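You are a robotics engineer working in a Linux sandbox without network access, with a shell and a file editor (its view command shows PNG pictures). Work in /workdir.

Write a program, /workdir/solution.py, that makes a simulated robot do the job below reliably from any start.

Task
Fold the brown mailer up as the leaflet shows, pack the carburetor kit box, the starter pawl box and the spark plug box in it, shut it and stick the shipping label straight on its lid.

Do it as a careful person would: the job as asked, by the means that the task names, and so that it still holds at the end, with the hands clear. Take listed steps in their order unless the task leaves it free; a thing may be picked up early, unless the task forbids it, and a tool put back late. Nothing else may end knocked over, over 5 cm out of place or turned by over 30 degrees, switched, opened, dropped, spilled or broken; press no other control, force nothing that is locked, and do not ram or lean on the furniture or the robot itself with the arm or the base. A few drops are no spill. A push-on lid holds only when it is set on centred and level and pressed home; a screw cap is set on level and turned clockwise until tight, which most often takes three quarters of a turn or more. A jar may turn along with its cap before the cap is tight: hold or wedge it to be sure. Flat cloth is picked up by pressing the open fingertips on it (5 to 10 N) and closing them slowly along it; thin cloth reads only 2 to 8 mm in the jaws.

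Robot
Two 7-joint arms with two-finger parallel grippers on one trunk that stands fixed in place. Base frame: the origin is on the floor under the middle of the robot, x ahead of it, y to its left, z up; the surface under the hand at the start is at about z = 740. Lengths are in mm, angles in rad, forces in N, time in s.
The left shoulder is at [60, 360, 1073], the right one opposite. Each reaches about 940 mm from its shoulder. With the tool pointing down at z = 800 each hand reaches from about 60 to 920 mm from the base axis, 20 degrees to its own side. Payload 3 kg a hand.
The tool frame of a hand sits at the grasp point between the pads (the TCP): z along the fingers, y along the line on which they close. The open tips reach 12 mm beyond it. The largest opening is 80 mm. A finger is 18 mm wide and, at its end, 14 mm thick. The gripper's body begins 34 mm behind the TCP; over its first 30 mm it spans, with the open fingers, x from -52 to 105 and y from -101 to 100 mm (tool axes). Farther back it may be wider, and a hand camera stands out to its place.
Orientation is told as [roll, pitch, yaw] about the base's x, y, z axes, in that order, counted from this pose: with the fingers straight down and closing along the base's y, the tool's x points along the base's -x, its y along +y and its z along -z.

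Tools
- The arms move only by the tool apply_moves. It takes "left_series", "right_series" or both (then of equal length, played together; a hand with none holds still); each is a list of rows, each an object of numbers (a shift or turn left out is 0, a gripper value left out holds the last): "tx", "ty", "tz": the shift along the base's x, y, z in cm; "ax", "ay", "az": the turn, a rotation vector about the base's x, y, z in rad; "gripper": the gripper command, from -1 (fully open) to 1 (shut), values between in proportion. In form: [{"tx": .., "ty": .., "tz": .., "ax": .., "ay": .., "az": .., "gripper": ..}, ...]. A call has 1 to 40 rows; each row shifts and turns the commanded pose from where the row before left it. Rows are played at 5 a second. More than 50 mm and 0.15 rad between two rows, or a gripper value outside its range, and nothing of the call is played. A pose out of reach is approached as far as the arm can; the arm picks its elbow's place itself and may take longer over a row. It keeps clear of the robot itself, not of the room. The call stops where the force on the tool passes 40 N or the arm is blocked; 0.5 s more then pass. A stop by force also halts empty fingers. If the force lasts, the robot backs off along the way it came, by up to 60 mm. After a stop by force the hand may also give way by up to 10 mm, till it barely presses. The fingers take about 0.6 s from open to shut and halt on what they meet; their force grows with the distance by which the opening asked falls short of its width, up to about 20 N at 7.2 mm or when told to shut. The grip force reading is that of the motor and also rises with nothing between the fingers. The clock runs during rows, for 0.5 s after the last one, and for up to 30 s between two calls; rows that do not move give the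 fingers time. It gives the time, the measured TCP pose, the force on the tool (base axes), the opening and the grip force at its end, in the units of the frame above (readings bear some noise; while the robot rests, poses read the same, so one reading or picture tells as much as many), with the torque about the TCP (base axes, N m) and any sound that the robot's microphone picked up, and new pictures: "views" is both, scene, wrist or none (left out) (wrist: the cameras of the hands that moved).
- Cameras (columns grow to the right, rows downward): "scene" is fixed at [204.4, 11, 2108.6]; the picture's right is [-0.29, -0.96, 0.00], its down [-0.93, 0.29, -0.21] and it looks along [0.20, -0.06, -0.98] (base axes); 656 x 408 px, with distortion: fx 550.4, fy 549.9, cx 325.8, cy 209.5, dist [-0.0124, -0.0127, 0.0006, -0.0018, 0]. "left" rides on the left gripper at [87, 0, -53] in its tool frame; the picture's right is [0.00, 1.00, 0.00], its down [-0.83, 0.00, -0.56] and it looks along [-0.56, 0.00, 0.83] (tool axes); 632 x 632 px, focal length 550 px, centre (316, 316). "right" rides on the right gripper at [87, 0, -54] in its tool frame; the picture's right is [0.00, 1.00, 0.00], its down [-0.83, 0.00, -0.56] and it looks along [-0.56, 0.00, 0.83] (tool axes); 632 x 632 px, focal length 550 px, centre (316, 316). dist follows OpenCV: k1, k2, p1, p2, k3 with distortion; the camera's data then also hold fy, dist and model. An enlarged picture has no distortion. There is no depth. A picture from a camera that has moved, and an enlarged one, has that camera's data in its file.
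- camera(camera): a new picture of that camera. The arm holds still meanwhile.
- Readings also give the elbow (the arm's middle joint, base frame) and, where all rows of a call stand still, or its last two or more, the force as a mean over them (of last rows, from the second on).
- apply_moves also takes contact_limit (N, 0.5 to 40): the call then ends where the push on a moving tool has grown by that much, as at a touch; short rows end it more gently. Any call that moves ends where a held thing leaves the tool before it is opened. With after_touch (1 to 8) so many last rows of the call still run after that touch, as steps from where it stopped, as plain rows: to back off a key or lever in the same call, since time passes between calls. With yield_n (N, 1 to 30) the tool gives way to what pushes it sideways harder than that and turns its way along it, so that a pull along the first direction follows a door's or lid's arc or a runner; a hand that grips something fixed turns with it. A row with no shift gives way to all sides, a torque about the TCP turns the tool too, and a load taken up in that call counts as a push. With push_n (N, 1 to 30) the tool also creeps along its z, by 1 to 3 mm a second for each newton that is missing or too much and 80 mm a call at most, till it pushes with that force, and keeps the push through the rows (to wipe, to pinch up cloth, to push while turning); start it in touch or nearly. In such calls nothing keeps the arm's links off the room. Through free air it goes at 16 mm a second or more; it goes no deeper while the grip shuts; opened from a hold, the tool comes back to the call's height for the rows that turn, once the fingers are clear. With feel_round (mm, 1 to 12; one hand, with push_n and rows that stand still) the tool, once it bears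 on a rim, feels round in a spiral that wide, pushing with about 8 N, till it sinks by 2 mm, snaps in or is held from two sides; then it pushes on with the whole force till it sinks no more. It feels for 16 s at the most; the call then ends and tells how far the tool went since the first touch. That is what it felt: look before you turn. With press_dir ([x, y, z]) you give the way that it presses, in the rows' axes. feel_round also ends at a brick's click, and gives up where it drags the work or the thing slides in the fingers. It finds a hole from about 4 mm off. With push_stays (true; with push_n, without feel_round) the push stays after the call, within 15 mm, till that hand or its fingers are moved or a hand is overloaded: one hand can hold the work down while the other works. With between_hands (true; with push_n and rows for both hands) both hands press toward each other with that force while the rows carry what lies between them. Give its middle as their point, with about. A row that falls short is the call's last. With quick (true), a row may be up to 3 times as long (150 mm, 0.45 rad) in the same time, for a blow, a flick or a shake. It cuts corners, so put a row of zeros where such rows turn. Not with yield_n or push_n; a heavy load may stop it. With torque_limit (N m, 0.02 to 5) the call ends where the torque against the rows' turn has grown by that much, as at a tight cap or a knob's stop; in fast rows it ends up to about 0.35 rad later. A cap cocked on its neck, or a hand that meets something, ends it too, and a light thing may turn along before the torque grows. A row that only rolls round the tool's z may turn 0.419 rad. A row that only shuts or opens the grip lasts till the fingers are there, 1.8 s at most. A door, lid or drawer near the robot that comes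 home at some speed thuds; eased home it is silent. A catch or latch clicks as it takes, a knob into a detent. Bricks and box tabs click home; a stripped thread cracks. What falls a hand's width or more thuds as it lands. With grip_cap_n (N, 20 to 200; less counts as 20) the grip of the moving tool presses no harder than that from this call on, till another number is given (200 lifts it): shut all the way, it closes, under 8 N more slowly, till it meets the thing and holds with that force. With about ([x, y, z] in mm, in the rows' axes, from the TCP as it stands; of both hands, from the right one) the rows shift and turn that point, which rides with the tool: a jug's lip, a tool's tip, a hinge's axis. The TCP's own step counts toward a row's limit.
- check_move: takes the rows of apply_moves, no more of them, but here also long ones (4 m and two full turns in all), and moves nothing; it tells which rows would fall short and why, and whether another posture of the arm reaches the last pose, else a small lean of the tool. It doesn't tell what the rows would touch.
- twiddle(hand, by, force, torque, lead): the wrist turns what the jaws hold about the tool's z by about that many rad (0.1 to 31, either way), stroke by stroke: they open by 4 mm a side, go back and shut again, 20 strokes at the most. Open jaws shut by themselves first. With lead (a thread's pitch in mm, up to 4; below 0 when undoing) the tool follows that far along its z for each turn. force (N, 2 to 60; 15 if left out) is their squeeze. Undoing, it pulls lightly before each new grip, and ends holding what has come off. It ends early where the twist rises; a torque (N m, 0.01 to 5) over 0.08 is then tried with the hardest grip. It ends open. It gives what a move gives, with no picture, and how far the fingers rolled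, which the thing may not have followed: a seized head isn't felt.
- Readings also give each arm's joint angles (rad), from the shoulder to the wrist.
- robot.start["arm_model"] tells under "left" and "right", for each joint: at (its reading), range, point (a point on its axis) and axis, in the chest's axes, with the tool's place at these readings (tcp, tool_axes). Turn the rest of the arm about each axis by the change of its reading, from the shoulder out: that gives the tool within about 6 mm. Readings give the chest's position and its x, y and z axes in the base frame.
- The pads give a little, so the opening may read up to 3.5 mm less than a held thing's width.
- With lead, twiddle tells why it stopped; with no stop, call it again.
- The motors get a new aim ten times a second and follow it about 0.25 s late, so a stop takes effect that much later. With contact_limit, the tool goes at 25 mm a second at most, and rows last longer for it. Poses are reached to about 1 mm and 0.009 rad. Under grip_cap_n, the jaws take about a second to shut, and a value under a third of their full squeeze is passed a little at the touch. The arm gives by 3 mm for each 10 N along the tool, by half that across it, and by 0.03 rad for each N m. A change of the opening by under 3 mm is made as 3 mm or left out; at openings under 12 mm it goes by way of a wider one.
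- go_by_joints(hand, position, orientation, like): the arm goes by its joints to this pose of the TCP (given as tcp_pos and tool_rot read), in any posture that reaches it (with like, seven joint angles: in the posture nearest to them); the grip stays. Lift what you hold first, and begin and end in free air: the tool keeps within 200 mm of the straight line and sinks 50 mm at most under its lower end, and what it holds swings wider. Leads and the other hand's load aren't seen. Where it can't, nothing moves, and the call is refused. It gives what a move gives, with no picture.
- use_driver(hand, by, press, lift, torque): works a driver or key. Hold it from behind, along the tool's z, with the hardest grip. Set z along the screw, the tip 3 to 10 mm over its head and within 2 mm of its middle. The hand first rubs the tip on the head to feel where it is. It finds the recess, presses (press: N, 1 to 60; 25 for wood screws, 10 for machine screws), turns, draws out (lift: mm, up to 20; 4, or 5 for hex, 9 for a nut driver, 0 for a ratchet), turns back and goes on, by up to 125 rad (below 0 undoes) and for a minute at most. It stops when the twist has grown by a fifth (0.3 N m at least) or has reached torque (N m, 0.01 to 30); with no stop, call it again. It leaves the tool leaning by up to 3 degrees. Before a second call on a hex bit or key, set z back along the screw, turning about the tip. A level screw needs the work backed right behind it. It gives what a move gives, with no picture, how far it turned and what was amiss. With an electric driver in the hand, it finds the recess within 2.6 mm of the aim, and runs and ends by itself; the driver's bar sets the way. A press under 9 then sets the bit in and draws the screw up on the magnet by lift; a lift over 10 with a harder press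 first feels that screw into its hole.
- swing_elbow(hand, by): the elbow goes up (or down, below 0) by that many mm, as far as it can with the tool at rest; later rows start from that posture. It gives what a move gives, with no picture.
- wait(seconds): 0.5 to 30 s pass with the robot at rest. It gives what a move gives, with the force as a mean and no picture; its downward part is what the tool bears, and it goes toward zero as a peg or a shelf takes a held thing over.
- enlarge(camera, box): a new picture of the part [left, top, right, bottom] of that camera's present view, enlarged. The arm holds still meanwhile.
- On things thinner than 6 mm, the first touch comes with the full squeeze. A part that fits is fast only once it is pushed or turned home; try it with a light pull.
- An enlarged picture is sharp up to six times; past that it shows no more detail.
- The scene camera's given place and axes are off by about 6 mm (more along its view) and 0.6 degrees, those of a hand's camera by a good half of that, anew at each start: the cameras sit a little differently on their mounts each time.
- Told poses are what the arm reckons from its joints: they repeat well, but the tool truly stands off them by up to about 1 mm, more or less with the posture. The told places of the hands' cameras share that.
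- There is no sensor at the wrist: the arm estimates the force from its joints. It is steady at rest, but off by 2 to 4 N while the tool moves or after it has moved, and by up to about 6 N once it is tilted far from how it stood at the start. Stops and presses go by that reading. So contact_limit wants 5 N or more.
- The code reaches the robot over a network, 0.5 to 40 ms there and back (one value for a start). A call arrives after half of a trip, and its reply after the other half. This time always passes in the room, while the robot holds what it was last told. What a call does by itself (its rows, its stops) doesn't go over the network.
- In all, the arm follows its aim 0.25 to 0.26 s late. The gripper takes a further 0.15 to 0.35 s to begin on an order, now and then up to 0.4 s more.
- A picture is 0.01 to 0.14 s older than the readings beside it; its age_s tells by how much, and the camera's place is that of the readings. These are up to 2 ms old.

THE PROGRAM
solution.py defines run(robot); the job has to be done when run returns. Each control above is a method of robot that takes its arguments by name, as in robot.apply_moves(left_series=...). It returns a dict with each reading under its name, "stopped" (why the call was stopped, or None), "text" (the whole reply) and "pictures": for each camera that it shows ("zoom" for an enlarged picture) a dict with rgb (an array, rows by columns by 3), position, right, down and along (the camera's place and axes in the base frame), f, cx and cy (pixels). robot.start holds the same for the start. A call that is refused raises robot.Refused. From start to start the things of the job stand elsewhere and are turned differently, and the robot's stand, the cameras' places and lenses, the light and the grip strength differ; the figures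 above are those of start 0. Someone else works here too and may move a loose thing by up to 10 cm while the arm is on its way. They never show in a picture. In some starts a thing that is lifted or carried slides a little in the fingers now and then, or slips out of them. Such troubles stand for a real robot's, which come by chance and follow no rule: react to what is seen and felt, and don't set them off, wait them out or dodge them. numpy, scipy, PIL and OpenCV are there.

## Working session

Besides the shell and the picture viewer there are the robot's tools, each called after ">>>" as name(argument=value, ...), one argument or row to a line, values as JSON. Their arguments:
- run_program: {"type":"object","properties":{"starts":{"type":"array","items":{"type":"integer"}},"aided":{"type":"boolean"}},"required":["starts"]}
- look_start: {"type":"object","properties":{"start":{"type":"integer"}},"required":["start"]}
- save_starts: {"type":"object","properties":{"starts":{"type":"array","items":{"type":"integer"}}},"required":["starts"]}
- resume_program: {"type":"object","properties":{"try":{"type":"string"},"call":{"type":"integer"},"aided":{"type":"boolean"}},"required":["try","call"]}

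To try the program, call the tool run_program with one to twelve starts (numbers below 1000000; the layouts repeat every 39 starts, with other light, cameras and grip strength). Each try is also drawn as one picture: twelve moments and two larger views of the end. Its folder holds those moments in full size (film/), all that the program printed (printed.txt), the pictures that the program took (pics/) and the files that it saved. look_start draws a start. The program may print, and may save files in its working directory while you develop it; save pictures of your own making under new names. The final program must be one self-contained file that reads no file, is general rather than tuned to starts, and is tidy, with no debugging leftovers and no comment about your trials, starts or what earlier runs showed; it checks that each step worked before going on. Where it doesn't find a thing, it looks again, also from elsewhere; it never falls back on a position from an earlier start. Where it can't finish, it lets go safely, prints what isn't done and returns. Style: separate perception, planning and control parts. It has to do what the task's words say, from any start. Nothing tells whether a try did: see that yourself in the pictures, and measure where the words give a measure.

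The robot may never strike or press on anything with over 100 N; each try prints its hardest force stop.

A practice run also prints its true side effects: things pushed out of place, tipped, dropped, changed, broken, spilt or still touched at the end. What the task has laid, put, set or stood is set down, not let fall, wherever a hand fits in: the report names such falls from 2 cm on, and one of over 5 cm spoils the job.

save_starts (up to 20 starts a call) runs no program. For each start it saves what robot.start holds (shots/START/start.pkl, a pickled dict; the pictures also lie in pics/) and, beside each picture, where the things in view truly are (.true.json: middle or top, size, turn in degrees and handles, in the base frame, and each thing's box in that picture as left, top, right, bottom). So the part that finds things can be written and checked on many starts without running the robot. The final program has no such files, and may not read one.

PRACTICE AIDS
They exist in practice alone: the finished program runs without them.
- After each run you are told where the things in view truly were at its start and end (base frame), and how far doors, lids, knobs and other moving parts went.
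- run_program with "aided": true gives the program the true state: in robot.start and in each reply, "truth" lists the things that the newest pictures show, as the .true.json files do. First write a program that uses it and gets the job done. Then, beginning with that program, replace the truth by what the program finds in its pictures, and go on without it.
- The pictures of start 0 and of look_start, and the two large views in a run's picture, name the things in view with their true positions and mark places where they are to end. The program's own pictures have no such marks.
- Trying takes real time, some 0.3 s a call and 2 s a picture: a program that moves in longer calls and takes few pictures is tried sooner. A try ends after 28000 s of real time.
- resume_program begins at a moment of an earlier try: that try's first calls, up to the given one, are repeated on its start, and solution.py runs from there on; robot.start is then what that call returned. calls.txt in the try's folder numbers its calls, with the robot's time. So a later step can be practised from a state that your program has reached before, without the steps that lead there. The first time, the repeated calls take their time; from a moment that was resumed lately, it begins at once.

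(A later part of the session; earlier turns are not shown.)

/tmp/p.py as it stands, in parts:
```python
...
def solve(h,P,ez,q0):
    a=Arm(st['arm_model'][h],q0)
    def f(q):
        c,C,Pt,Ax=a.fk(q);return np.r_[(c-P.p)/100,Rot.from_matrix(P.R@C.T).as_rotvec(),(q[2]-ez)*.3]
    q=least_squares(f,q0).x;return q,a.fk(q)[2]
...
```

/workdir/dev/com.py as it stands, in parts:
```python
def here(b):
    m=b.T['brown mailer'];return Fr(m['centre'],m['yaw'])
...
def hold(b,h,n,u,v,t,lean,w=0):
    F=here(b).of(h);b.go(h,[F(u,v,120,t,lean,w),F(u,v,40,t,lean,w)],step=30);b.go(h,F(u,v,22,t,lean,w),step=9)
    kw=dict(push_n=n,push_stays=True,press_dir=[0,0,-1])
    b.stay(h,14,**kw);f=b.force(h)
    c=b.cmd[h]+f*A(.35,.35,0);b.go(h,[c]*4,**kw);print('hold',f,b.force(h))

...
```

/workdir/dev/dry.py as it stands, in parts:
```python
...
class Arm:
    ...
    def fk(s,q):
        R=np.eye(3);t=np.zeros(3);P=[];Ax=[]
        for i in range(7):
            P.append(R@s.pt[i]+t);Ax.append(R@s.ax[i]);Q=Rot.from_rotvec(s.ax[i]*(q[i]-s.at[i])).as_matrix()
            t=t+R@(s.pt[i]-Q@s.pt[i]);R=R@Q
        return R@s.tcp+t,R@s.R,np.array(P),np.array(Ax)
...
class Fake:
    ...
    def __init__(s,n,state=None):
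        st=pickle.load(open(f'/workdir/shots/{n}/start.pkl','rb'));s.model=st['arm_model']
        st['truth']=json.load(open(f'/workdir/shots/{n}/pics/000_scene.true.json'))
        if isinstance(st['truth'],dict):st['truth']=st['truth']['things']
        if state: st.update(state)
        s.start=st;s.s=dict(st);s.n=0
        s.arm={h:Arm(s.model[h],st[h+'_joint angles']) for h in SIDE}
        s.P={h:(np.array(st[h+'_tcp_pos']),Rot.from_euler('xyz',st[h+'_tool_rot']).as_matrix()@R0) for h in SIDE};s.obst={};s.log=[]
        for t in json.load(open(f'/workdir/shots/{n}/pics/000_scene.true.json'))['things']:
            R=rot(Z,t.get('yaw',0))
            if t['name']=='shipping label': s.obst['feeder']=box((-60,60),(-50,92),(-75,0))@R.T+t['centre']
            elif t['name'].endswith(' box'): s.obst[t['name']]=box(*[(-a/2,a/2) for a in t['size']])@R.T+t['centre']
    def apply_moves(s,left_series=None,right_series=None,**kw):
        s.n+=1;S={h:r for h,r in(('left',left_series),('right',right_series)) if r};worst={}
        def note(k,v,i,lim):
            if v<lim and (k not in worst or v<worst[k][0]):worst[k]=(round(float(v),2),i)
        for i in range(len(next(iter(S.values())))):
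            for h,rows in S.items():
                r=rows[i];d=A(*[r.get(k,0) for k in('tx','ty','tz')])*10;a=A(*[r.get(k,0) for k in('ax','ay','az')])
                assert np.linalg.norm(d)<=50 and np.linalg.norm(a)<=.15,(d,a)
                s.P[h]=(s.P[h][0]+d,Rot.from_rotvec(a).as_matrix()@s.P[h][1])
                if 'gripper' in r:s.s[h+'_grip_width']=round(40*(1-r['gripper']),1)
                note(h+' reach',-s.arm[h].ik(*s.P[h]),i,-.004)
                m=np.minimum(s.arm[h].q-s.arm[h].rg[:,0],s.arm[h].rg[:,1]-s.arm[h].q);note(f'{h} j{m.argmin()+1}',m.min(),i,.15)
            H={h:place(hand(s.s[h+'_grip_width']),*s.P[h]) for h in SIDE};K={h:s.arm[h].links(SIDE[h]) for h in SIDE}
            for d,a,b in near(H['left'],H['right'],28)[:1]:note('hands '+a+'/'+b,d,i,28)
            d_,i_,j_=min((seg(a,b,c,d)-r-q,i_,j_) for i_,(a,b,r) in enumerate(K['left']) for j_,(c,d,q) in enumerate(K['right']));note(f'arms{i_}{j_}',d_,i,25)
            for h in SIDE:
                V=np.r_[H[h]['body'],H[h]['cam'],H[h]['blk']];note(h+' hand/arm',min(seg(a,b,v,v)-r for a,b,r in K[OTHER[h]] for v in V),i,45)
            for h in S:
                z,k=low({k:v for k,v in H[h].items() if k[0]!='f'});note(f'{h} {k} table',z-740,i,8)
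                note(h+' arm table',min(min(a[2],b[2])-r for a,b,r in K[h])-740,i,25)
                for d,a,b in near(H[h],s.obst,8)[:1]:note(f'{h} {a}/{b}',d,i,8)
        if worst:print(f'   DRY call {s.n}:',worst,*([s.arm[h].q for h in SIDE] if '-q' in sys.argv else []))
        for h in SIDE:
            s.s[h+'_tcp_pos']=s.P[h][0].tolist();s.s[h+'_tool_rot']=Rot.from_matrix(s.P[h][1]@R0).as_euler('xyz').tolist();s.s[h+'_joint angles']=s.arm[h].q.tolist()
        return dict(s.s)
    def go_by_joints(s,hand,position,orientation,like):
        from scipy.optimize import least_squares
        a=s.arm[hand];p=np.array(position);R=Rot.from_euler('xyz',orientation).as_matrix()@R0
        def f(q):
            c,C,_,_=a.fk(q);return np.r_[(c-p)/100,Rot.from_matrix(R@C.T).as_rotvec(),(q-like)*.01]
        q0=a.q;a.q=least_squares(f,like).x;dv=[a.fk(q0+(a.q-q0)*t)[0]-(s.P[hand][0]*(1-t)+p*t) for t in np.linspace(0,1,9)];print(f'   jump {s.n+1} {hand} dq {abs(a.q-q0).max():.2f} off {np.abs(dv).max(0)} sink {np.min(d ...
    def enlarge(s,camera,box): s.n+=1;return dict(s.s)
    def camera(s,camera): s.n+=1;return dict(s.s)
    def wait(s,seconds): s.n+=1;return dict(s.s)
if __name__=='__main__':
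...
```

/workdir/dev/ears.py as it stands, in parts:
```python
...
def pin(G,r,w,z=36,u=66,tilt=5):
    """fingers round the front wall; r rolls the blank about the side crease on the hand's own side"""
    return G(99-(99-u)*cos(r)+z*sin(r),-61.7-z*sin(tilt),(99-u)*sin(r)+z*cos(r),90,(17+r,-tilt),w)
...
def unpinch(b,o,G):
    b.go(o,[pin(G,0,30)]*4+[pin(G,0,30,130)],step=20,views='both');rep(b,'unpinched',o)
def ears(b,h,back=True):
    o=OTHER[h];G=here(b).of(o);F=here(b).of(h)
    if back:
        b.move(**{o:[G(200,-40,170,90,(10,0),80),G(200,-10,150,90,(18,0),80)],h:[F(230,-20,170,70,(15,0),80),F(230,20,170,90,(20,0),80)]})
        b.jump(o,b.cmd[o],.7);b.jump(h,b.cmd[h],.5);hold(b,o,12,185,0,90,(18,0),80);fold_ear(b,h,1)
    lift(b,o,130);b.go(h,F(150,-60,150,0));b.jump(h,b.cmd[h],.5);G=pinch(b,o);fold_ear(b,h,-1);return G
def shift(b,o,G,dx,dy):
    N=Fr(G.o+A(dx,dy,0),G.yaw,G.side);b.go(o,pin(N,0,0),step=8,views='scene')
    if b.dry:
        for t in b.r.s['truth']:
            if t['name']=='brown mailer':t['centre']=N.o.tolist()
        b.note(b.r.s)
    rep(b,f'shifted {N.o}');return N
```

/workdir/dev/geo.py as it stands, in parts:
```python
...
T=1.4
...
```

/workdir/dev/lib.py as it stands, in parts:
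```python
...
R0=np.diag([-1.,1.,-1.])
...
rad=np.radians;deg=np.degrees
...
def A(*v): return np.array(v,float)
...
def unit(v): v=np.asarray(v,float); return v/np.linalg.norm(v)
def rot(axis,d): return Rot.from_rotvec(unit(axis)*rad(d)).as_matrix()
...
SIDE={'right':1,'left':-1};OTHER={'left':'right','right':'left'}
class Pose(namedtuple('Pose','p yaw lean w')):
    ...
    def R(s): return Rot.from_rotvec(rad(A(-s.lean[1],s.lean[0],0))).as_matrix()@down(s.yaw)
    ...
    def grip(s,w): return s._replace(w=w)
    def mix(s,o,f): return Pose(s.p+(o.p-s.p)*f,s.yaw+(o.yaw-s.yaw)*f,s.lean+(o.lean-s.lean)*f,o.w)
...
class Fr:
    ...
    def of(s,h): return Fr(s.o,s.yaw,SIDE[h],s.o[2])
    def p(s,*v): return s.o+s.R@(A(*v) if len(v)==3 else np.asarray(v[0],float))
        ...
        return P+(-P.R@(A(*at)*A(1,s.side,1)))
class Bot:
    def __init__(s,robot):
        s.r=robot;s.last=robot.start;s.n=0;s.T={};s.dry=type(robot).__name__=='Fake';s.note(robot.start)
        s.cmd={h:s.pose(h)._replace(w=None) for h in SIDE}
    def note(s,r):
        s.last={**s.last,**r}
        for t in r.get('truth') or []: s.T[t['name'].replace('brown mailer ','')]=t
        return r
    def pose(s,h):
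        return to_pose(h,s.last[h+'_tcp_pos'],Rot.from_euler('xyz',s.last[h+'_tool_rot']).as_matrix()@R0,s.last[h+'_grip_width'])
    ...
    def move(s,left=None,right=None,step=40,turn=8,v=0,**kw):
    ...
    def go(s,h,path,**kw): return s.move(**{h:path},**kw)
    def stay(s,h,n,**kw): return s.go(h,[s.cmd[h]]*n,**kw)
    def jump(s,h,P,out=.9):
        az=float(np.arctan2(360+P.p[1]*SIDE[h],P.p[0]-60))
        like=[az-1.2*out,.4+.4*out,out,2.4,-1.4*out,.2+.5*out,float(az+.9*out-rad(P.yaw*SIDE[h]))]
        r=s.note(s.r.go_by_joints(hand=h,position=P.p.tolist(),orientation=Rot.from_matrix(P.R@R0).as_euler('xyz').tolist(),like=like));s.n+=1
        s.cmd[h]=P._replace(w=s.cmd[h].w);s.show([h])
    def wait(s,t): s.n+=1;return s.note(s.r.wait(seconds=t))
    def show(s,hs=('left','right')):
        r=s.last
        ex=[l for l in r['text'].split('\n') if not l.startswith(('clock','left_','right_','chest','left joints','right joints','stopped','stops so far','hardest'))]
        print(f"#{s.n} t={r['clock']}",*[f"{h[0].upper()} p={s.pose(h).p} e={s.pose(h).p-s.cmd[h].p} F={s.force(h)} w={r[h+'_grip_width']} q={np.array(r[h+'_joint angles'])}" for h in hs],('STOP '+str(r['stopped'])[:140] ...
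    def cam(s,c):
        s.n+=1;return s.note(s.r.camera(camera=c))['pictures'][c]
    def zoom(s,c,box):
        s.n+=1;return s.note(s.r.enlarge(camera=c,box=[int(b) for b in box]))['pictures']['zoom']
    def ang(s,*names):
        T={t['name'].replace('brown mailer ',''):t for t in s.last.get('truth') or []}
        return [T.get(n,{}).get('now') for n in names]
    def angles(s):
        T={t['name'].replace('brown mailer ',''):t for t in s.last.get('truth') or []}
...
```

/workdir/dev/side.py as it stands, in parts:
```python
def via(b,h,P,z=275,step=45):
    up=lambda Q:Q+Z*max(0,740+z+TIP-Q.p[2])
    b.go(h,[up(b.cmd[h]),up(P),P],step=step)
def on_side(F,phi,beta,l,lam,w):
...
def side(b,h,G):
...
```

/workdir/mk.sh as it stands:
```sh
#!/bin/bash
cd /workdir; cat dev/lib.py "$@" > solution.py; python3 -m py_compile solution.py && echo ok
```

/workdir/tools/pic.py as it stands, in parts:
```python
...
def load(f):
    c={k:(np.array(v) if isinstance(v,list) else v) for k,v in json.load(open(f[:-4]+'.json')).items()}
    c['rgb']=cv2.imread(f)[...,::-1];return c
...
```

```bash
cd /workdir && sed -i "s/        if state: st.update(state)/        if state: st.update(state)\n        st['text']='';st['stopped']=None/" dev/dry.py && python3 dev/dry.py 24 runs/049_start24/last.pkl -q; tail -8 runs/049_start24/calls.txt;  cat > dev/job.py <<'E'
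def job(b):
    G=ears(b,'right',False);b.show();G=shift(b,'left',G,-10,45);side(b,'right',G);unpinch(b,'left',G);b.show()
E
./mk.sh dev/com.py dev/ears.py dev/side.py dev/job.py
```

```text
   DRY call 1: {'right hand/arm': (18.3, 0)} [-0.3 -0.3  1.1  2.7  0.5  0.6  0.4] [ 1.6 -0.1 -0.9  2.9  0.6  0.1 -1.4]
   jump 4 right dq 0.76 off [ 1.9  3.5 10. ] sink -0 [ 0.3 -0.1  0.4  2.7  0.1  0.5  0.6]
   DRY call 5: {'left j4': (0.07, 3)} [ 0.3 -0.1  0.4  2.7  0.1  0.5  0.6] [ 1.3 -0.3 -0.9  3.   0.2  0.1 -1.3]
   jump 6 left dq 2.78 off [113.3  90.1 139.3] sink -139 [-1.4  0.8  1.6  2.8 -1.3  0.5 -0.3]
   DRY call 14: {'hands body/body': (18.9, 7)} [ 0.5  0.4  0.2  2.4 -0.3  0.3  1.3] [-0.8  0.8  1.   2.6 -1.8  0.4  0.2]
   DRY call 16: {'hands body/body': (26.9, 0)} [ 0.3  0.3  0.3  2.6 -0.3  0.2  1. ] [-0.8  0.8  1.   2.6 -1.8  0.4  0.2]
   jump 20 right dq 1.74 off [ 80.8  36.2 115.4] sink -115 [-1.5  0.8  1.6  2.7 -0.9  0.6  1. ]
dry done 34 calls {'right': [-0.58, 0.62, 1.31, 2.34, -0.86, 0.83, 1.36], 'left': [-1.39, 0.63, 1.6, 2.87, -1.21, 0.38, -0.26]}
100 269.9 s apply_moves
101 271.3 s apply_moves
102 273.1 s apply_moves
103 274.9 s apply_moves
104 276.5 s apply_moves
105 278.2 s apply_moves
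106 281.8 s apply_moves
107 282.7 s apply_moves
ok
```

```bash
cd /workdir && python3 - <<'E'
s=open('dev/lib.py').read()
a=s.index("    def jump(");c=s.index("    def wait(")
s=s[:a]+'''    def jump(s,h,P,out=.9):
        az=float(np.arctan2(360+P.p[1]*SIDE[h],P.p[0]-60))
        like=A(az-1.2*out,.4+.4*out,out,2.4,-1.4*out,.2+.5*out,az+.9*out-rad(P.yaw*SIDE[h]))
        s.joints(h,P,like)
    def joints(s,h,P,like):
        s.note(s.r.go_by_joints(hand=h,position=P.p.tolist(),orientation=Rot.from_matrix(P.R@R0).as_euler('xyz').tolist(),like=like.tolist()));s.n+=1
        s.cmd[h]=P._replace(w=s.cmd[h].w)
    def q(s,h): return np.array(s.last[h+'_joint angles'])
    def swivel(s,h):
        sh=A(60,-360*SIDE[h],1073);P=s.pose(h);a=unit(P.p-200*P.R[:,2]-sh);e=np.array(s.last[h+'_elbow'])-sh;up=unit(Z-a*a[2])
        return deg(np.arctan2(e@np.cross(a,up)*SIDE[h],e@up))
    def elbow(s,h,want=25,tol=9):
        for i in range(8):
            d=want-s.swivel(h)
            if abs(d)<tol:break
            s.joints(h,s.cmd[h],s.q(h)+A(-1,0,1,0,-.5,0,.3)*np.clip(d/45,-.55,.55))
        print('   elbow',h,i,round(s.swivel(h)),s.q(h))
'''+s[c:]
open('dev/lib.py','w').write(s)
s=open('dev/dry.py').read()
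s=s.replace("s.s[h+'_joint angles']=s.arm[h].q.tolist()","s.s[h+'_joint angles']=s.arm[h].q.tolist();s.s[h+'_elbow']=s.arm[h].fk(s.arm[h].q)[2][3].tolist()")
s=s.replace("print(f'   jump","np.abs(dv).max()>12 and print(f'   jump")
open('dev/dry.py','w').write(s)
import re
for f in('dev/ears.py','dev/side.py'):
    s=open(f).read()
    s=re.sub(r"b\.jump\((\w),b\.cmd\[\w\],[.\d]+\)",r"b.elbow(\1)",s);open(f,'w').write(s)
E
./mk.sh dev/com.py dev/ears.py dev/side.py dev/job.py; python3 dev/dry.py 24 runs/049_start24/last.pkl -q -v | grep -E 'DRY|jump|elbow|done'
```

```text
ok
   DRY call 1: {'right hand/arm': (20.36, 0)} [-0.3 -0.3  1.1  2.7  0.5  0.6  0.4] [ 1.3 -0.2 -0.7  2.9  0.2  0.2 -1.2]
   elbow right 7 -32 [-0.6 -0.6  1.4  2.7  0.8  0.8  0.1]
   DRY call 11: {'left j4': (0.07, 1)} [-0.6 -0.6  1.4  2.7  0.8  0.8  0.1] [ 1.3 -0.3 -0.8  3.   0.2  0.1 -1.3]
   DRY call 12: {'left j4': (0.07, 0)} [-0.6 -0.6  1.4  2.7  0.8  0.8  0.1] [ 1.3 -0.2 -0.8  3.   0.3  0.1 -1.4]
   DRY call 13: {'left j4': (0.08, 0)} [-0.6 -0.6  1.4  2.7  0.8  0.8  0.1] [ 1.3 -0.2 -0.7  3.   0.4  0.1 -1.4]
   DRY call 14: {'left j4': (0.08, 0)} [-0.6 -0.6  1.4  2.7  0.8  0.8  0.1] [ 1.2 -0.2 -0.6  3.   0.5  0.2 -1.5]
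   DRY call 15: {'left j4': (0.1, 0)} [-0.6 -0.6  1.4  2.7  0.8  0.8  0.1] [ 1.  -0.2 -0.4  2.9  0.7  0.2 -1.6]
   DRY call 16: {'left j4': (0.13, 0)} [-0.6 -0.6  1.4  2.7  0.8  0.8  0.1] [ 0.7 -0.2 -0.1  2.9  0.9  0.2 -1.8]
   DRY call 17: {'left j4': (0.15, 0)} [-0.6 -0.6  1.4  2.7  0.8  0.8  0.1] [ 0.3 -0.2  0.4  2.9  1.   0.3 -1.9]
   elbow left 7 -19 [-0.4 -0.3  1.2  2.9  1.3  0.5 -2. ]
   DRY call 27: {'arms11': (-11.98, 7), 'hands body/body': (18.9, 7)} [-1.3 -0.7  2.2  2.4  1.1  0.7  0.3] [-0.1  0.4  0.8  2.8  0.6 -0.2 -1.5]
   DRY call 29: {'hands body/body': (26.9, 0), 'arms11': (-2.67, 0)} [-1.3 -0.6  2.2  2.5  1.2  0.6 -0.1] [-0.1  0.4  0.8  2.8  0.6 -0.2 -1.5]
   elbow right 7 -43 [-1.  -0.8  1.4  2.7  1.4  1.1 -0.6]
   DRY call 41: {'left j4': (0.11, 5)} [-1.  -0.8  1.4  2.7  1.4  1.1 -0.6] [-0.8  0.6  1.1  2.9  0.2 -0.3 -1.7]
   DRY call 44: {'left j4': (0.12, 0)} [-1.4 -0.8  1.9  2.6  1.7  1.  -0.8] [-0.3  0.4  0.9  2.9  0.5 -0.2 -1.6]
   DRY call 48: {'arms11': (14.68, 7)} [-1.2 -1.   2.   2.2  1.3  0.9 -0. ] [-0.3  0.4  0.9  2.9  0.5 -0.2 -1.6]
   DRY call 49: {'arms11': (14.62, 0)} [-1.2 -1.   2.   2.2  1.3  0.9 -0.1] [-0.3  0.4  0.9  2.9  0.5 -0.2 -1.6]
   DRY call 50: {'arms11': (19.21, 0)} [-1.2 -1.   2.   2.3  1.4  0.9 -0.1] [-0.3  0.4  0.9  2.9  0.5 -0.2 -1.6]
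   DRY call 51: {'arms11': (19.21, 0)} [-1.2 -1.   2.   2.3  1.4  0.9 -0.1] [-0.3  0.4  0.9  2.9  0.5 -0.2 -1.6]
   DRY call 52: {'arms11': (19.21, 0)} [-1.2 -1.   2.   2.3  1.4  0.9 -0.1] [-0.3  0.4  0.9  2.9  0.5 -0.2 -1.6]
   DRY call 53: {'arms11': (23.99, 0)} [-1.  -0.9  1.7  2.3  1.1  1.   0. ] [-0.3  0.4  0.9  2.9  0.5 -0.2 -1.6]
   DRY call 54: {'left j4': (0.06, 8)} [-1.  -0.9  1.7  2.3  1.1  1.   0. ] [-1.8  0.2  2.4  3.   0.3  0.1 -1.3]
dry done 54 calls {'right': [-0.99, -0.9, 1.71, 2.31, 1.11, 1.04, 0.04], 'left': [-1.79, 0.24, 2.37, 2.97, 0.31, 0.12, -1.31]}
```

```bash
cd /workdir && python3 - <<'E'
s=open('dev/lib.py').read()
a=s.index("    def swivel(");c=s.index("    def wait(")
s=s[:a]+'''    def elbow(s,h,want=32,tol=7):
        a=s.arm[h];w0=a.swivel(s.q(h))
        if abs(w0-want)>tol:
            for q in a.swing(s.q(h),want): s.joints(h,s.cmd[h],q)
        print('   elbow',h,round(w0),round(a.swivel(s.q(h))),s.q(h))
'''+s[c:]
s=s.replace("class Bot:",'''class Kin:
    def __init__(s,m,h):
        s.at=np.array(m['at']);s.rg=np.array(m['range']);s.pt=np.array(m['point']);s.ax=np.array([unit(a) for a in m['axis']]);s.tcp=np.array(m['tcp']);s.R=Rot.from_matrix(np.array(m['tool_axes']).T).as_matrix();s.side=SIDE[h]
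    def fk(s,q):
        R=np.eye(3);t=np.zeros(3);P=[];Ax=[]
        for pt,ax,a in zip(s.pt,s.ax,q-s.at):
            P.append(R@pt+t);Ax.append(R@ax);Q=rot(ax,deg(a));t=t+R@(pt-Q@pt);R=R@Q
        return R@s.tcp+t,R@s.R,np.array(P),np.array(Ax)
    def swivel(s,q):
        P=s.fk(q)[2];a=unit(P[4]-P[0]);e=P[3]-P[0];up=unit(Z-a*a[2]);return deg(np.arctan2(e@np.cross(a,up)*s.side,e@up))
    def swing(s,q,want):
        p0,R0_=s.fk(q)[:2];way=[q];sign=np.sign(want-s.swivel(q))
        for i in range(200):
            p,R,P,Ax=s.fk(q);J=np.r_[np.cross(Ax,p-P).T/300,Ax.T];n=np.linalg.svd(J)[2][-1]*.04
            n*=sign*np.sign(s.swivel(q+n)-s.swivel(q))
            nxt=q+n+np.linalg.pinv(J,1e-2)@np.r_[(p0-p)/300,Rot.from_matrix(R0_@R.T).as_rotvec()]
            room=lambda q:min((q-s.rg[:,0]).min(),(s.rg[:,1]-q).min())
            if sign*(want-s.swivel(nxt))<0 or room(nxt)<min(.2,room(q)): break
            if np.linalg.norm(s.fk((way[-1]+nxt)/2)[0]-p0)>14: way.append(q)
            q=nxt
        return way[1:]+[q]
class Bot:''')
s=s.replace("        s.cmd={h:s.pose(h)._replace(w=None) for h in SIDE}","        s.cmd={h:s.pose(h)._replace(w=None) for h in SIDE};s.arm={h:Kin(robot.start['arm_model'][h],h) for h in SIDE}")
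open('dev/lib.py','w').write(s)
s=open('dev/dry.py').read().replace("max()>12 and","max()>18 and");open('dev/dry.py','w').write(s)
E
./mk.sh dev/com.py dev/ears.py dev/side.py dev/job.py; python3 dev/dry.py 24 runs/049_start24/last.pkl -q -v | grep -E 'DRY|jump|elbow|done'; python3 -c "
import pickle;print(pickle.load(open('runs/049_start24/first.pkl','rb')).keys())"; grep -n "arm_model" dev/lib.py | cut -c1-100
```

```text
ok
   DRY call 1: {'right hand/arm': (20.36, 0)} [-0.3 -0.3  1.1  2.7  0.5  0.6  0.4] [ 1.3 -0.2 -0.7  2.9  0.2  0.2 -1.2]
   elbow right -14 32 [ 2.  -0.6 -1.4  2.7 -0.9  0.8  1.3]
   DRY call 7: {'left j4': (0.07, 1)} [ 2.  -0.6 -1.4  2.7 -0.9  0.8  1.3] [ 1.3 -0.3 -0.8  3.   0.2  0.1 -1.3]
   DRY call 8: {'left j4': (0.07, 0)} [ 2.  -0.6 -1.4  2.7 -0.9  0.8  1.3] [ 1.3 -0.3 -0.8  3.   0.2  0.1 -1.3]
   elbow left 11 11 [ 1.3 -0.3 -0.8  3.   0.2  0.1 -1.3]
   DRY call 9: {'left j4': (0.13, 0)} [ 2.  -0.6 -1.4  2.7 -0.9  0.8  1.3] [ 2.3 -0.1 -1.5  2.8  0.7  0.1 -1.5]
   DRY call 10: {'left j1': (0.0, 2), 'left reach': (-0.24, 5)} [ 2.  -0.6 -1.4  2.7 -0.9  0.8  1.3] [ 2.9 -0.4 -2.3  2.8  0.7 -0.2 -1.7]
   DRY call 11: {'left reach': (-0.22, 0), 'left j1': (0.0, 0), 'right hand/arm': (26.45, 8)} [ 2.  -0.6 -1.4  2.7 -0.9  0.8  1.3] [ 2.9 -0.7 -2.1  2.6  1.4 -0.4 -2.4]
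   DRY call 12: {'right hand/arm': (10.38, 1)} [ 2.4 -0.4 -1.8  2.7 -0.9  0.5  1.4] [ 2.9 -0.7 -2.1  2.6  1.4 -0.4 -2.4]
   DRY call 15: {'right j1': (0.11, 5)} [ 2.8 -0.6 -2.2  2.5 -1.1  0.5  1.5] [ 2.9 -0.7 -2.1  2.6  1.4 -0.4 -2.4]
   DRY call 16: {'right j1': (0.0, 5), 'arms13': (8.28, 7), 'hands body/body': (18.9, 7)} [ 2.9 -0.7 -2.2  2.4 -1.1  0.6  1.8] [ 2.9 -0.7 -2.1  2.6  1.4 -0.4 -2.4]
   DRY call 18: {'right j1': (0.03, 0), 'hands body/body': (26.9, 0), 'arms13': (18.19, 0)} [ 2.7 -0.6 -2.2  2.5 -1.1  0.5  1.5] [ 2.9 -0.7 -2.1  2.6  1.4 -0.4 -2.4]
   DRY call 19: {'right hand/arm': (19.52, 3)} [ 2.1 -0.4 -1.6  2.6 -0.7  0.7  1.2] [ 2.9 -0.7 -2.1  2.6  1.4 -0.4 -2.4]
   DRY call 20: {'left j1': (0.03, 0), 'right hand/arm': (27.98, 0)} [ 2.1 -0.4 -1.6  2.6 -0.7  0.7  1.2] [ 2.7 -0.7 -2.   2.7  1.3 -0.4 -2.4]
   elbow right 43 32 [ 1.6 -0.6 -1.5  2.8 -0.6  0.4  0.7]
   DRY call 28: {'right j1': (0.0, 16)} [ 2.9 -0.5 -2.2  2.4 -0.7  0.5  1.2] [ 2.7 -0.6 -2.   2.7  1.3 -0.4 -2.3]
   DRY call 29: {'right j1': (0.0, 0)} [ 2.9 -0.6 -2.2  2.3 -0.9  0.6  1.4] [ 2.7 -0.6 -2.   2.7  1.3 -0.4 -2.3]
   DRY call 30: {'right j1': (0.0, 0)} [ 2.9 -0.8 -2.2  2.3 -1.1  0.7  1.5] [ 2.7 -0.6 -2.   2.7  1.3 -0.4 -2.3]
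   DRY call 31: {'right j1': (0.0, 0)} [ 2.9 -0.8 -2.2  2.3 -1.1  0.7  1.5] [ 2.7 -0.6 -2.   2.7  1.3 -0.4 -2.3]
   DRY call 32: {'right j1': (0.01, 4)} [ 2.9 -0.8 -2.2  2.3 -1.1  0.7  1.5] [ 2.7 -0.6 -2.   2.7  1.3 -0.4 -2.3]
   DRY call 33: {'right j1': (0.01, 4)} [ 2.9 -0.8 -2.2  2.3 -1.1  0.7  1.5] [ 2.7 -0.6 -2.   2.7  1.3 -0.4 -2.3]
   DRY call 34: {'right j1': (0.01, 3)} [ 2.9 -0.8 -2.2  2.3 -1.1  0.7  1.5] [ 2.7 -0.6 -2.   2.7  1.3 -0.4 -2.3]
   DRY call 35: {'right j1': (0.05, 0), 'right hand/arm': (37.77, 5)} [ 2.6 -0.6 -1.8  2.3 -0.8  0.8  1.3] [ 2.7 -0.6 -2.   2.7  1.3 -0.4 -2.3]
   DRY call 36: {'right hand/arm': (36.37, 4), 'left j1': (0.0, 5)} [ 2.6 -0.6 -1.8  2.3 -0.8  0.8  1.3] [ 2.9  0.3 -2.1  2.9  1.3  0.4 -2. ]
dry done 36 calls {'right': [2.57, -0.58, -1.84, 2.35, -0.83, 0.81, 1.34], 'left': [2.86, 0.29, -2.09, 2.86, 1.25, 0.42, -1.97]}
dict_keys(['stopped', 'text', 'clock', 'left_tcp_pos', 'left_tool_rot', 'left_wrist_force', 'left_wrist_torque', 'left_grip_width', 'left_grasp_force', 'left_joint angles', 'left_elbow', 'right_tcp_pos', 'right_tool_rot', 'right_wrist_force', 'right_wrist_torque', 'right_grip_width', 'right_grasp_force', 'right_joint angles', 'right_elbow', 'chest position', 'chest axes', 'taken', 'truth'])
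61:        s.cmd={h:s.pose(h)._replace(w=None) for h in SIDE};s.arm={h:Kin(robot.start['arm_model'][
138:        import pickle;d={k:v for k,v in b.last.items() if k not in('pictures','arm_model')};d['t
```

```bash
cd /workdir && python3 - <<'E'
import pickle,json
m=pickle.load(open('shots/24/start.pkl','rb'))['arm_model'];print(json.dumps(m)[:1500])
s=open('dev/lib.py').read()
s=s.replace("room=lambda q:min((q-s.rg[:,0]).min(),(s.rg[:,1]-q).min())","room=lambda q:np.delete(np.minimum(q-s.rg[:,0],s.rg[:,1]-q),3).min()")
s=s.replace("robot.start['arm_model'][h]","robot.start.get('arm_model',MODEL)[h]").replace("class Kin:","MODEL="+json.dumps(m)+"\nclass Kin:")
open('dev/lib.py','w').write(s)
s=open('dev/ears.py').read()
s=s.replace("        b.move(**{o:[G(200,-40","        b.elbow(o);b.elbow(h);b.move(**{o:[G(200,-40")
open('dev/ears.py','w').write(s)
open('dev/job.py','w').write('''def job(b):
    F=here(b);b.elbow('left');via(b,'left',F.of('left')(230,20,170,90,(20,0),80))
    G=ears(b,'left');unpinch(b,'right',G);b.show()
    G=ears(b,'right');b.show();G=shift(b,'left',G,-10,45);side(b,'right',G);unpinch(b,'left',G);b.show()
''')
E
./mk.sh dev/com.py dev/ears.py dev/side.py dev/job.py; python3 dev/dry.py 24 runs/047_start24/last.pkl -q -v | grep -E 'DRY|jump|elbow|done'
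```

```text
{"left": {"at": [0.03508, -0.38327, 0.07645, 2.70666, 0.04032, 0.81786, 0.08011], "range": [[-2.86234, 2.86234], [-1.72788, 1.72788], [-2.86234, 2.86234], [0.10472, 3.03687], [-2.86234, 2.86234], [-0.57596, 3.12414], [-3.64774, 2.07694]], "point": [[60.0, 360.0, 0.0], [60.0, 360.0, 0.0], [-58.1, 364.1, 293.1], [17.9, 355.2, 323.8], [353.1, 325.4, 121.4], [353.1, 325.4, 121.4], [440.8, 318.4, 14.3]], "axis": [[0.0, 0.0, -1.0], [0.035, 0.9994, 0.0], [0.3738, -0.0131, -0.9274], [0.1056, 0.994, 0.0285], [-0.7273, 0.0576, 0.6839], [0.0782, 0.9969, -0.0009], [0.0003, 0.0008, 1.0]], "slides": [false, false, false, false, false, false, false], "tcp": [440.8, 318.3, -85.7], "tool_axes": [[-1.0, -0.0018, 0.0003], [-0.0018, 1.0, -0.0008], [-0.0003, -0.0008, -1.0]]}, "right": {"at": [0.40719, 0.03072, 0.07679, 2.19964, -0.00349, 0.91193, 0.4866], "range": [[-2.86234, 2.86234], [-1.72788, 1.72788], [-2.86234, 2.86234], [0.10472, 3.03687], [-2.86234, 2.86234], [-0.57596, 3.12414], [-3.64774, 2.07694]], "point": [[60.0, -360.0, 0.0], [60.0, -360.0, 0.0], [68.9, -356.2, 315.9], [141.9, -317.8, 313.3], [455.1, -152.7, 143.2], [455.1, -152.7, 143.2], [532.8, -111.7, 36.2]], "axis": [[0.0, 0.0, 1.0], [-0.396, 0.9183, 0.0], [0.0282, 0.0122, 0.9995], [-0.4653, 0.8852, 0.0024], [0.6989, 0.369, -0.6127], [-0.4672, 0.8842, -0.0004], [-0.0004, -0.0006, -1.0]], "slides": [false, false, false, false, false, false, false], "tcp": [532.8, -111.7, -63.8], "tool_axes": [[-1.0, 0.0005, 0.0004], [0.0005, 1.0
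okTraceback (most recent call last):
  File "/workdir/dev/dry.py", line 4, in <module>
    from geo import *
  File "/workdir/dev/geo.py", line 4, in <module>
    from lib import *
  File "/workdir/dev/lib.py", line 37, in <module>
    MODEL={"left": {"at": [0.03508, -0.38327, 0.07645, 2.70666, 0.04032, 0.81786, 0.08011], "range": [[-2.86234, 2.86234], [-1.72788, 1.72788], [-2.86234, 2.86234], [0.10472, 3.03687], [-2.86234, 2.86234], [-0.57596, 3.12414], [-3.64774, 2.07694]], "point": [[60.0, 360.0, 0.0], [60.0, 360.0, 0.0], [-58.1, 364.1, 293.1], [17.9, 355.2, 323.8], [353.1, 325.4, 121.4], [353.1, 325.4, 121.4], [440.8, 318.4, 14.3]], "axis": [[0.0, 0.0, -1.0], [0.035, 0.9994, 0.0], [0.3738, -0.0131, -0.9274], [0.1056, 0.994, 0.0285], [-0.7273, 0.0576, 0.6839], [0.0782, 0.9969, -0.0009], [0.0003, 0.0008, 1.0]], "slides": [false, false, false, false, false, false, false], "tcp": [440.8, 318.3, -85.7], "tool_axes": [[-1.0, -0.0018, 0.0003], [-0.0018, 1.0, -0.0008], [-0.0003, -0.0008, -1.0]]}, "right": {"at": [0.40719, 0.03072, 0.07679, 2.19964, -0.00349, 0.91193, 0.4866], "range": [[-2.86234, 2.86234], [-1.72788, 1.72788], [-2.86234, 2.86234], [0.10472, 3.03687], [-2.86234, 2.86234], [-0.57596, 3.12414], [-3.64774, 2.07694]], "point": [[60.0, -360.0, 0.0], [60.0, -360.0, 0.0], [68.9, -356.2, 315.9], [141.9, -317.8, 313.3], [455.1, -152.7, 143.2], [455.1, -152.7, 143.2], [532.8, -111.7, 36.2]], "axis": [[0.0, 0.0, 1.0], [-0.396, 0.9183, 0.0], [0.0282, 0.0122, 0.9995], [-0.4653, 0.8852, 0.0024], [0.6989, 0.369, -0.6127], [-0.4672, 0.8842, -0.0004], [-0.0004, -0.0006, -1.0]], "slides": [false, false, false, false, false, false, false], "tcp": [532.8, -111.7, -63.8], "tool_axes": [[-1.0, 0.0005, 0.0004], [0.0005, 1.0, -0.0006], [-0.0004, -0.0006, -1.0]]}}
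                                                                                                                                                                                                                                                                                                                                                                                                                                                                                                                                                                                                                            ^^^^^
NameError: name 'false' is not defined. Did you mean: 'False'?
```

```bash
cd /workdir && sed -i 's/false/False/g' dev/lib.py; ./mk.sh dev/com.py dev/ears.py dev/side.py dev/job.py; python3 dev/dry.py 24 runs/047_start24/last.pkl -q -v 2>&1| grep -E 'DRY|jump|elbow|done|Error' | cut -c1-250
```

```text
ok
   elbow left 60 32 [-0.   1.   0.7  1.2 -0.4  1.5 -2.5]
   elbow right 19 32 [-0.2  0.7  1.1  2.2 -1.1  0.8  1.7]
   elbow left -7 32 [ 1.4 -0.6 -1.4  2.7 -0.4  0.6 -1.2]
   elbow right 59 32 [-1.4  0.6  1.6  2.7 -0.6  0.4 -0.8]
   elbow left 31 31 [ 1.4 -0.5 -1.4  2.7 -0.4  0.6 -1.2]
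   DRY call 16: {'left j1': (0.0, 6), 'left reach': (-0.69, 10)} [-0.5  0.6  0.7  2.6 -0.8  0.  -0.7] [ 2.9 -0.4 -2.5  2.6  1.1 -0.2 -1.3]
   DRY call 17: {'left reach': (-0.4, 5), 'left j1': (0.0, 0)} [-0.5  0.6  0.7  2.6 -0.8  0.  -0.7] [ 2.9 -0.9 -2.2  2.1  1.8 -0.6 -1.4]
   DRY call 18: {'left reach': (-0.54, 7), 'left j1': (0.0, 0)} [-0.5  0.6  0.7  2.6 -0.8  0.  -0.7] [ 2.9 -0.9 -2.2  2.1  1.6 -0.6 -1.2]
   DRY call 20: {'left reach': (-0.51, 0), 'left j1': (0.0, 0)} [-0.5  0.6  0.7  2.6 -0.8  0.  -0.7] [ 2.9 -0.8 -2.2  2.2  1.8 -0.6 -1.7]
   DRY call 21: {'left reach': (-0.2, 0), 'left j1': (0.0, 0)} [-0.5  0.6  0.7  2.6 -0.8  0.  -0.7] [ 2.9 -0.5 -2.1  2.2  2.3 -0.6 -2.1]
   DRY call 23: {'left reach': (-0.16, 2), 'left j1': (0.0, 0)} [-1.3  0.5  1.6  2.7 -0.5  0.4 -0.8] [ 2.9 -0.3 -2.2  2.3  2.7 -0.6 -2.2]
   jump 24 left dq 0.13 off [21.4 15.5  7.9] sink -8 [ 2.9 -0.3 -2.2  2.3  2.7 -0.7 -2.2]
   DRY call 24: {'left j6': (-0.13, 0)} [-1.3  0.5  1.6  2.7 -0.5  0.4 -0.8] [ 2.9 -0.3 -2.2  2.3  2.7 -0.7 -2.2]
   elbow left 15 15 [ 2.9 -0.3 -2.2  2.3  2.7 -0.7 -2.2]
   elbow right 16 32 [-1.1  0.6  1.5  2.8 -1.2  0.3 -0.1]
   DRY call 30: {'left reach': (-0.17, 1), 'left j1': (0.0, 0)} [-0.4  0.7  0.8  2.5 -1.7  0.2  0.4] [ 2.9 -0.5 -2.1  2.4  2.3 -0.6 -1.7]
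   DRY call 31: {'left reach': (-0.1, 4), 'left j1': (0.0, 0)} [-0.4  0.7  0.8  2.5 -1.7  0.2  0.4] [ 2.9 -0.7 -2.1  2.4  1.9 -0.6 -1.4]
   DRY call 32: {'left reach': (-0.13, 7), 'left j1': (0.0, 0)} [-0.4  0.7  0.8  2.5 -1.7  0.2  0.4] [ 2.9 -0.7 -2.2  2.3  2.1 -0.6 -1.6]
   DRY call 33: {'left reach': (-0.23, 5), 'left j1': (0.0, 0)} [-0.4  0.7  0.8  2.5 -1.7  0.2  0.4] [ 2.9 -0.8 -2.2  2.2  2.1 -0.6 -1.5]
   DRY call 34: {'left reach': (-0.38, 7), 'left j1': (0.0, 0), 'hands body/body': (18.9, 7)} [-0.4  0.7  0.8  2.5 -1.7  0.2  0.4] [ 2.9 -0.9 -2.2  2.1  2.  -0.6 -1.2]
   DRY call 36: {'left reach': (-0.36, 0), 'left j1': (0.0, 0), 'hands body/body': (26.9, 0)} [-0.4  0.7  0.8  2.5 -1.7  0.2  0.4] [ 2.9 -0.8 -2.2  2.2  2.1 -0.6 -1.6]
   DRY call 37: {'left reach': (-0.24, 3), 'left j1': (0.0, 0)} [-0.4  0.7  0.8  2.5 -1.7  0.2  0.4] [ 2.9 -0.5 -2.2  2.2  2.6 -0.6 -2.1]
   jump 39 left dq 0.19 off [34.7 15.6  9. ] sink -9 [ 2.9 -0.5 -2.2  2.2  2.6 -0.8 -2.1]
   DRY call 39: {'left j6': (-0.19, 0)} [-0.8  0.5  1.4  2.7 -1.   0.3 -0.1] [ 2.9 -0.5 -2.2  2.2  2.6 -0.8 -2.1]
   elbow left 21 21 [ 2.9 -0.5 -2.2  2.2  2.6 -0.8 -2.1]
   elbow right 25 25 [-0.8  0.5  1.4  2.7 -1.   0.3 -0.1]
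   DRY call 40: {'left reach': (-0.3, 14), 'left j1': (0.0, 0), 'left j5': (0.0, 5), 'left j6': (0.0, 8)} [-1.5  0.9  1.6  2.6 -0.9  0.7 -0.7] [ 2.2 -0.9 -1.7  2.3  2.3 -0.6 -3.6]
   jump 41 left dq 0.20 off [27.3 43.2  4.5] sink -0 [ 2.2 -0.8 -1.7  2.3  2.3 -0.8 -3.7]
   DRY call 41: {'left j6': (-0.2, 0)} [-1.5  0.9  1.6  2.6 -0.9  0.7 -0.7] [ 2.2 -0.8 -1.7  2.3  2.3 -0.8 -3.7]
   elbow left 50 48 [ 2.2 -0.8 -1.7  2.3  2.3 -0.8 -3.7]
   elbow right 50 32 [-1.6  0.6  1.7  2.7 -0.5  0.5 -1. ]
   DRY call 43: {'left reach': (-0.25, 0), 'left j6': (0.0, 0), 'left j7': (0.01, 4)} [-1.6  0.6  1.7  2.7 -0.5  0.5 -1. ] [ 2.4 -0.9 -2.   2.3  2.1 -0.6 -3.6]
   DRY call 44: {'left j7': (0.03, 0)} [-1.6  0.6  1.7  2.7 -0.5  0.5 -1. ] [ 2.5 -0.9 -2.1  2.3  2.1 -0.5 -3.6]
   DRY call 45: {'left j7': (0.04, 13)} [-1.6  0.6  1.7  2.7 -0.5  0.5 -1. ] [ 2.5 -0.9 -2.1  2.3  2.1 -0.5 -3.6]
   DRY call 46: {'left j7': (0.04, 3)} [-1.6  0.6  1.7  2.7 -0.5  0.5 -1. ] [ 2.5 -0.9 -2.1  2.2  2.1 -0.5 -3.6]
   DRY call 55: {'left j7': (0.02, 0), 'left reach': (-0.3, 5), 'left j6': (0.0, 1)} [ 1.5  0.1 -0.8  2.6 -0.   0.3  0.4] [ 2.2 -0.9 -1.7  2.2  2.3 -0.6 -3.6]
   elbow right 8 32 [ 2.  -0.6 -1.4  2.7 -0.9  0.8  1.3]
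   DRY call 59: {'left reach': (-0.11, 0), 'left j6': (0.0, 0)} [ 2.  -0.6 -1.4  2.7 -0.9  0.8  1.3] [ 2.4 -0.5 -1.7  2.5  2.4 -0.4 -3.5]
   elbow left 28 28 [ 2.4 -0.5 -1.7  2.5  2.4 -0.4 -3.5]
   DRY call 60: {'left j1': (0.12, 1)} [ 2.  -0.6 -1.4  2.7 -0.9  0.8  1.3] [ 2.7 -0.5 -1.9  2.4  2.3 -0.4 -3.3]
   DRY call 61: {'left j1': (0.0, 1), 'left reach': (-0.03, 2), 'right hand/arm': (25.77, 5)} [ 2.  -0.6 -1.4  2.7 -0.9  0.8  1.3] [ 2.9 -0.7 -2.1  2.6  1.5 -0.4 -2.5]
   DRY call 62: {'left j1': (0.0, 0), 'right hand/arm': (25.77, 0)} [ 2.  -0.6 -1.4  2.7 -0.9  0.8  1.3] [ 2.9 -0.7 -2.1  2.6  1.5 -0.4 -2.5]
   DRY call 63: {'right hand/arm': (10.87, 1)} [ 2.4 -0.4 -1.8  2.7 -0.9  0.5  1.4] [ 2.9 -0.7 -2.1  2.6  1.5 -0.4 -2.5]
   DRY call 66: {'right j1': (0.11, 5)} [ 2.8 -0.6 -2.2  2.5 -1.1  0.5  1.5] [ 2.9 -0.7 -2.1  2.6  1.5 -0.4 -2.5]
   DRY call 67: {'right j1': (0.0, 5), 'arms13': (6.63, 7), 'hands body/body': (18.9, 7)} [ 2.9 -0.7 -2.2  2.4 -1.1  0.6  1.8] [ 2.9 -0.7 -2.1  2.6  1.5 -0.4 -2.5]
   DRY call 69: {'right j1': (0.03, 0), 'hands body/body': (26.9, 0), 'arms13': (16.53, 0)} [ 2.7 -0.6 -2.2  2.5 -1.1  0.5  1.5] [ 2.9 -0.7 -2.1  2.6  1.5 -0.4 -2.5]
   DRY call 70: {'right hand/arm': (17.83, 3)} [ 2.1 -0.4 -1.6  2.6 -0.7  0.7  1.2] [ 2.9 -0.7 -2.1  2.6  1.5 -0.4 -2.5]
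   DRY call 71: {'left j1': (0.03, 0), 'right hand/arm': (26.26, 0)} [ 2.1 -0.4 -1.6  2.6 -0.7  0.7  1.2] [ 2.7 -0.7 -2.   2.7  1.3 -0.4 -2.4]
   elbow right 42 33 [ 1.6 -0.6 -1.5  2.8 -0.6  0.4  0.7]
   DRY call 79: {'right j1': (0.0, 17)} [ 2.9 -0.5 -2.2  2.4 -0.7  0.5  1.2] [ 2.7 -0.6 -2.   2.7  1.3 -0.4 -2.4]
   DRY call 80: {'right j1': (0.0, 0)} [ 2.9 -0.6 -2.2  2.3 -0.9  0.6  1.4] [ 2.7 -0.6 -2.   2.7  1.3 -0.4 -2.4]
   DRY call 81: {'right j1': (0.0, 0)} [ 2.9 -0.8 -2.2  2.3 -1.1  0.7  1.5] [ 2.7 -0.6 -2.   2.7  1.3 -0.4 -2.4]
   DRY call 82: {'right j1': (0.0, 0)} [ 2.9 -0.8 -2.2  2.3 -1.1  0.7  1.5] [ 2.7 -0.6 -2.   2.7  1.3 -0.4 -2.4]
   DRY call 83: {'right j1': (0.01, 4)} [ 2.9 -0.8 -2.2  2.3 -1.1  0.7  1.5] [ 2.7 -0.6 -2.   2.7  1.3 -0.4 -2.4]
   DRY call 84: {'right j1': (0.01, 4)} [ 2.9 -0.8 -2.2  2.3 -1.1  0.7  1.5] [ 2.7 -0.6 -2.   2.7  1.3 -0.4 -2.4]
   DRY call 85: {'right j1': (0.01, 3)} [ 2.9 -0.8 -2.2  2.3 -1.1  0.7  1.5] [ 2.7 -0.6 -2.   2.7  1.3 -0.4 -2.4]
   DRY call 86: {'right j1': (0.05, 0), 'right hand/arm': (35.99, 5)} [ 2.6 -0.6 -1.8  2.3 -0.8  0.8  1.3] [ 2.7 -0.6 -2.   2.7  1.3 -0.4 -2.4]
   DRY call 87: {'right hand/arm': (32.9, 4), 'left j1': (0.0, 5)} [ 2.6 -0.6 -1.8  2.3 -0.8  0.8  1.3] [ 2.9  0.3 -2.1  2.9  1.2  0.4 -2. ]
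dry done 87 calls {'right': [2.57, -0.58, -1.85, 2.35, -0.82, 0.81, 1.33], 'left': [2.86, 0.28, -2.09, 2.86, 1.24, 0.42, -1.96]}
```

```bash
cd /workdir && python3 - <<'E'
s=open('dev/lib.py').read()
a=s.index("    def swing(s,q,want)");c=s.index("class Bot:")
s=s[:a]+'''    def solve(s,q,P,want):
        for i in range(6):
            p,R,C,Ax=s.fk(q);J=np.r_[np.cross(Ax,p-C).T/300,Ax.T];n=np.linalg.svd(J)[2][-1];w=s.swivel(q)
            k=np.clip((want-w)/((s.swivel(q+n*.01)-w)/.01),-.06,.06)*(i<4)
            room=lambda q:np.delete(np.minimum(q-s.rg[:,0],s.rg[:,1]-q),3).min()
            if room(q+k*n)<.25: k=.03*np.sign(room(q+n*.01)-room(q))*(room(q)<.25 and i<4)
            q=q+k*n+J.T@np.linalg.solve(J@J.T+1e-4*np.eye(6),np.r_[(P.p-CHEST-p)/300,Rot.from_matrix(P.R@R.T).as_rotvec()])
        return q
    def route(s,q,poses,want):
        qs=[q]
        for P,w in zip(poses[1:],np.linspace(s.swivel(q),want,len(poses))[1:]): qs.append(s.solve(qs[-1],P,w))
        keep=[0]
        for j in range(2,len(qs)):
            i=keep[-1];line=np.array([P.p for P in poses[i:j+1]])-CHEST
            if max(np.linalg.norm(line-s.fk(qs[i]+(qs[j]-qs[i])*f)[0],axis=1).min() for f in(.25,.5,.75))>14: keep.append(j-1)
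        return [(poses[k],qs[k]) for k in keep[1:]+[len(qs)-1]]
CHEST=A(0,0,1073)
'''+s[c:]
a=s.index("    def elbow(");c=s.index("    def wait(")
s=s[:a]+'''    def travel(s,h,path,want=35):
        path=[path] if isinstance(path,Pose) else path;poses=[s.cmd[h]]
        for b in path:
            a=poses[-1];k=int(max(8,np.linalg.norm(b.p-a.p)/12,abs(b.yaw-a.yaw)/5));poses+=[a.mix(b,(j+1)/k) for j in range(k)]
        w=path[-1].w
        if abs(w-s.last[h+'_grip_width'])>3.5 or s.cmd[h].w is None: s.go(h,s.cmd[h].grip(w))
        for P,q in s.arm[h].route(s.q(h),poses,want): s.joints(h,P,q)
        s.cmd[h]=path[-1]
        if s.q(h)[1]<.15 or abs(s.arm[h].swivel(s.q(h))-want)>10: print('   POSTURE',h,round(s.arm[h].swivel(s.q(h))),s.q(h))
'''+s[c:]
open('dev/lib.py','w').write(s)
s=open('dev/dry.py').read()
s=s.replace("        if worst:print(","        s.shown=getattr(s,'shown',0)+bool(worst)\n        if worst and s.shown<=12:print(").replace("np.abs(dv).max()>18 and","False and")
open('dev/dry.py','w').write(s)
s=open('dev/ears.py').read()
s=s.replace("b.go(o,pin(G,0,40,130)+G.d(60,0,0));b.elbow(o);b.go(o,pin(G,0,40,110))","b.travel(o,[pin(G,0,40,130)+G.d(60,0,0),pin(G,0,40,110)],40)")
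a=s.index("        b.elbow(o);b.elbow(h)");c=s.index("hold(b,o,12")
s=s[:a]+"        b.travel(o,[G(200,-40,170,90,(10,0),80),G(185,0,120,90,(18,0),80)]);b.travel(h,[F(230,-20,170,70,(15,0),80),F(230,20,170,90,(20,0),80)],55)\n        "+s[c:]
s=s.replace("b.go(h,F(150,-60,150,0));b.elbow(h);","b.travel(h,F(150,-60,150,0),30);")
open('dev/ears.py','w').write(s)
s=open('dev/side.py').read().replace("b.go(h,F(260,0,150,0,(20,0),36));b.elbow(h)","b.travel(h,F(260,0,150,0,(20,0),36))")
s=s.replace("b.go(h,[up(b.cmd[h]),up(P),P],step=step)","b.travel(h,[up(b.cmd[h]),up(P),P],want)").replace("z=275,step=45","z=275,want=35")
open('dev/side.py','w').write(s)
s=open('dev/job.py').read().replace("b.elbow('left');","");open('dev/job.py','w').write(s)
E
./mk.sh dev/com.py dev/ears.py dev/side.py dev/job.py; python3 dev/dry.py 24 runs/047_start24/last.pkl -q -v 2>&1| grep -E 'DRY|POST|done|Error' | cut -c1-220
```

```text
ok
   DRY call 35: {'hands body/body': (18.9, 7)} [-0.6  0.9  1.   2.5 -1.7  0.4  0.3] [-0.3  0.5  0.8  2.5 -1.   0.4  1.6]
   DRY call 37: {'hands body/body': (26.9, 0)} [-0.6  0.9  1.   2.5 -1.7  0.4  0.3] [-0.5  0.5  0.8  2.6 -1.   0.4  1.3]
   DRY call 70: {'hands body/body': (18.9, 7)} [-0.2  0.6  0.8  2.4 -1.   0.5  1.8] [-0.8  0.8  1.   2.6 -1.7  0.4  0.2]
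   DRY call 72: {'hands body/body': (26.9, 0)} [-0.4  0.5  0.9  2.5 -1.1  0.5  1.4] [-0.8  0.8  1.   2.6 -1.7  0.4  0.2]
dry done 90 calls {'right': [-0.38, 0.35, 1.1, 2.38, -0.51, 0.66, 1.13], 'left': [-1.38, 0.61, 1.6, 2.87, -1.17, 0.36, -0.28]}
```

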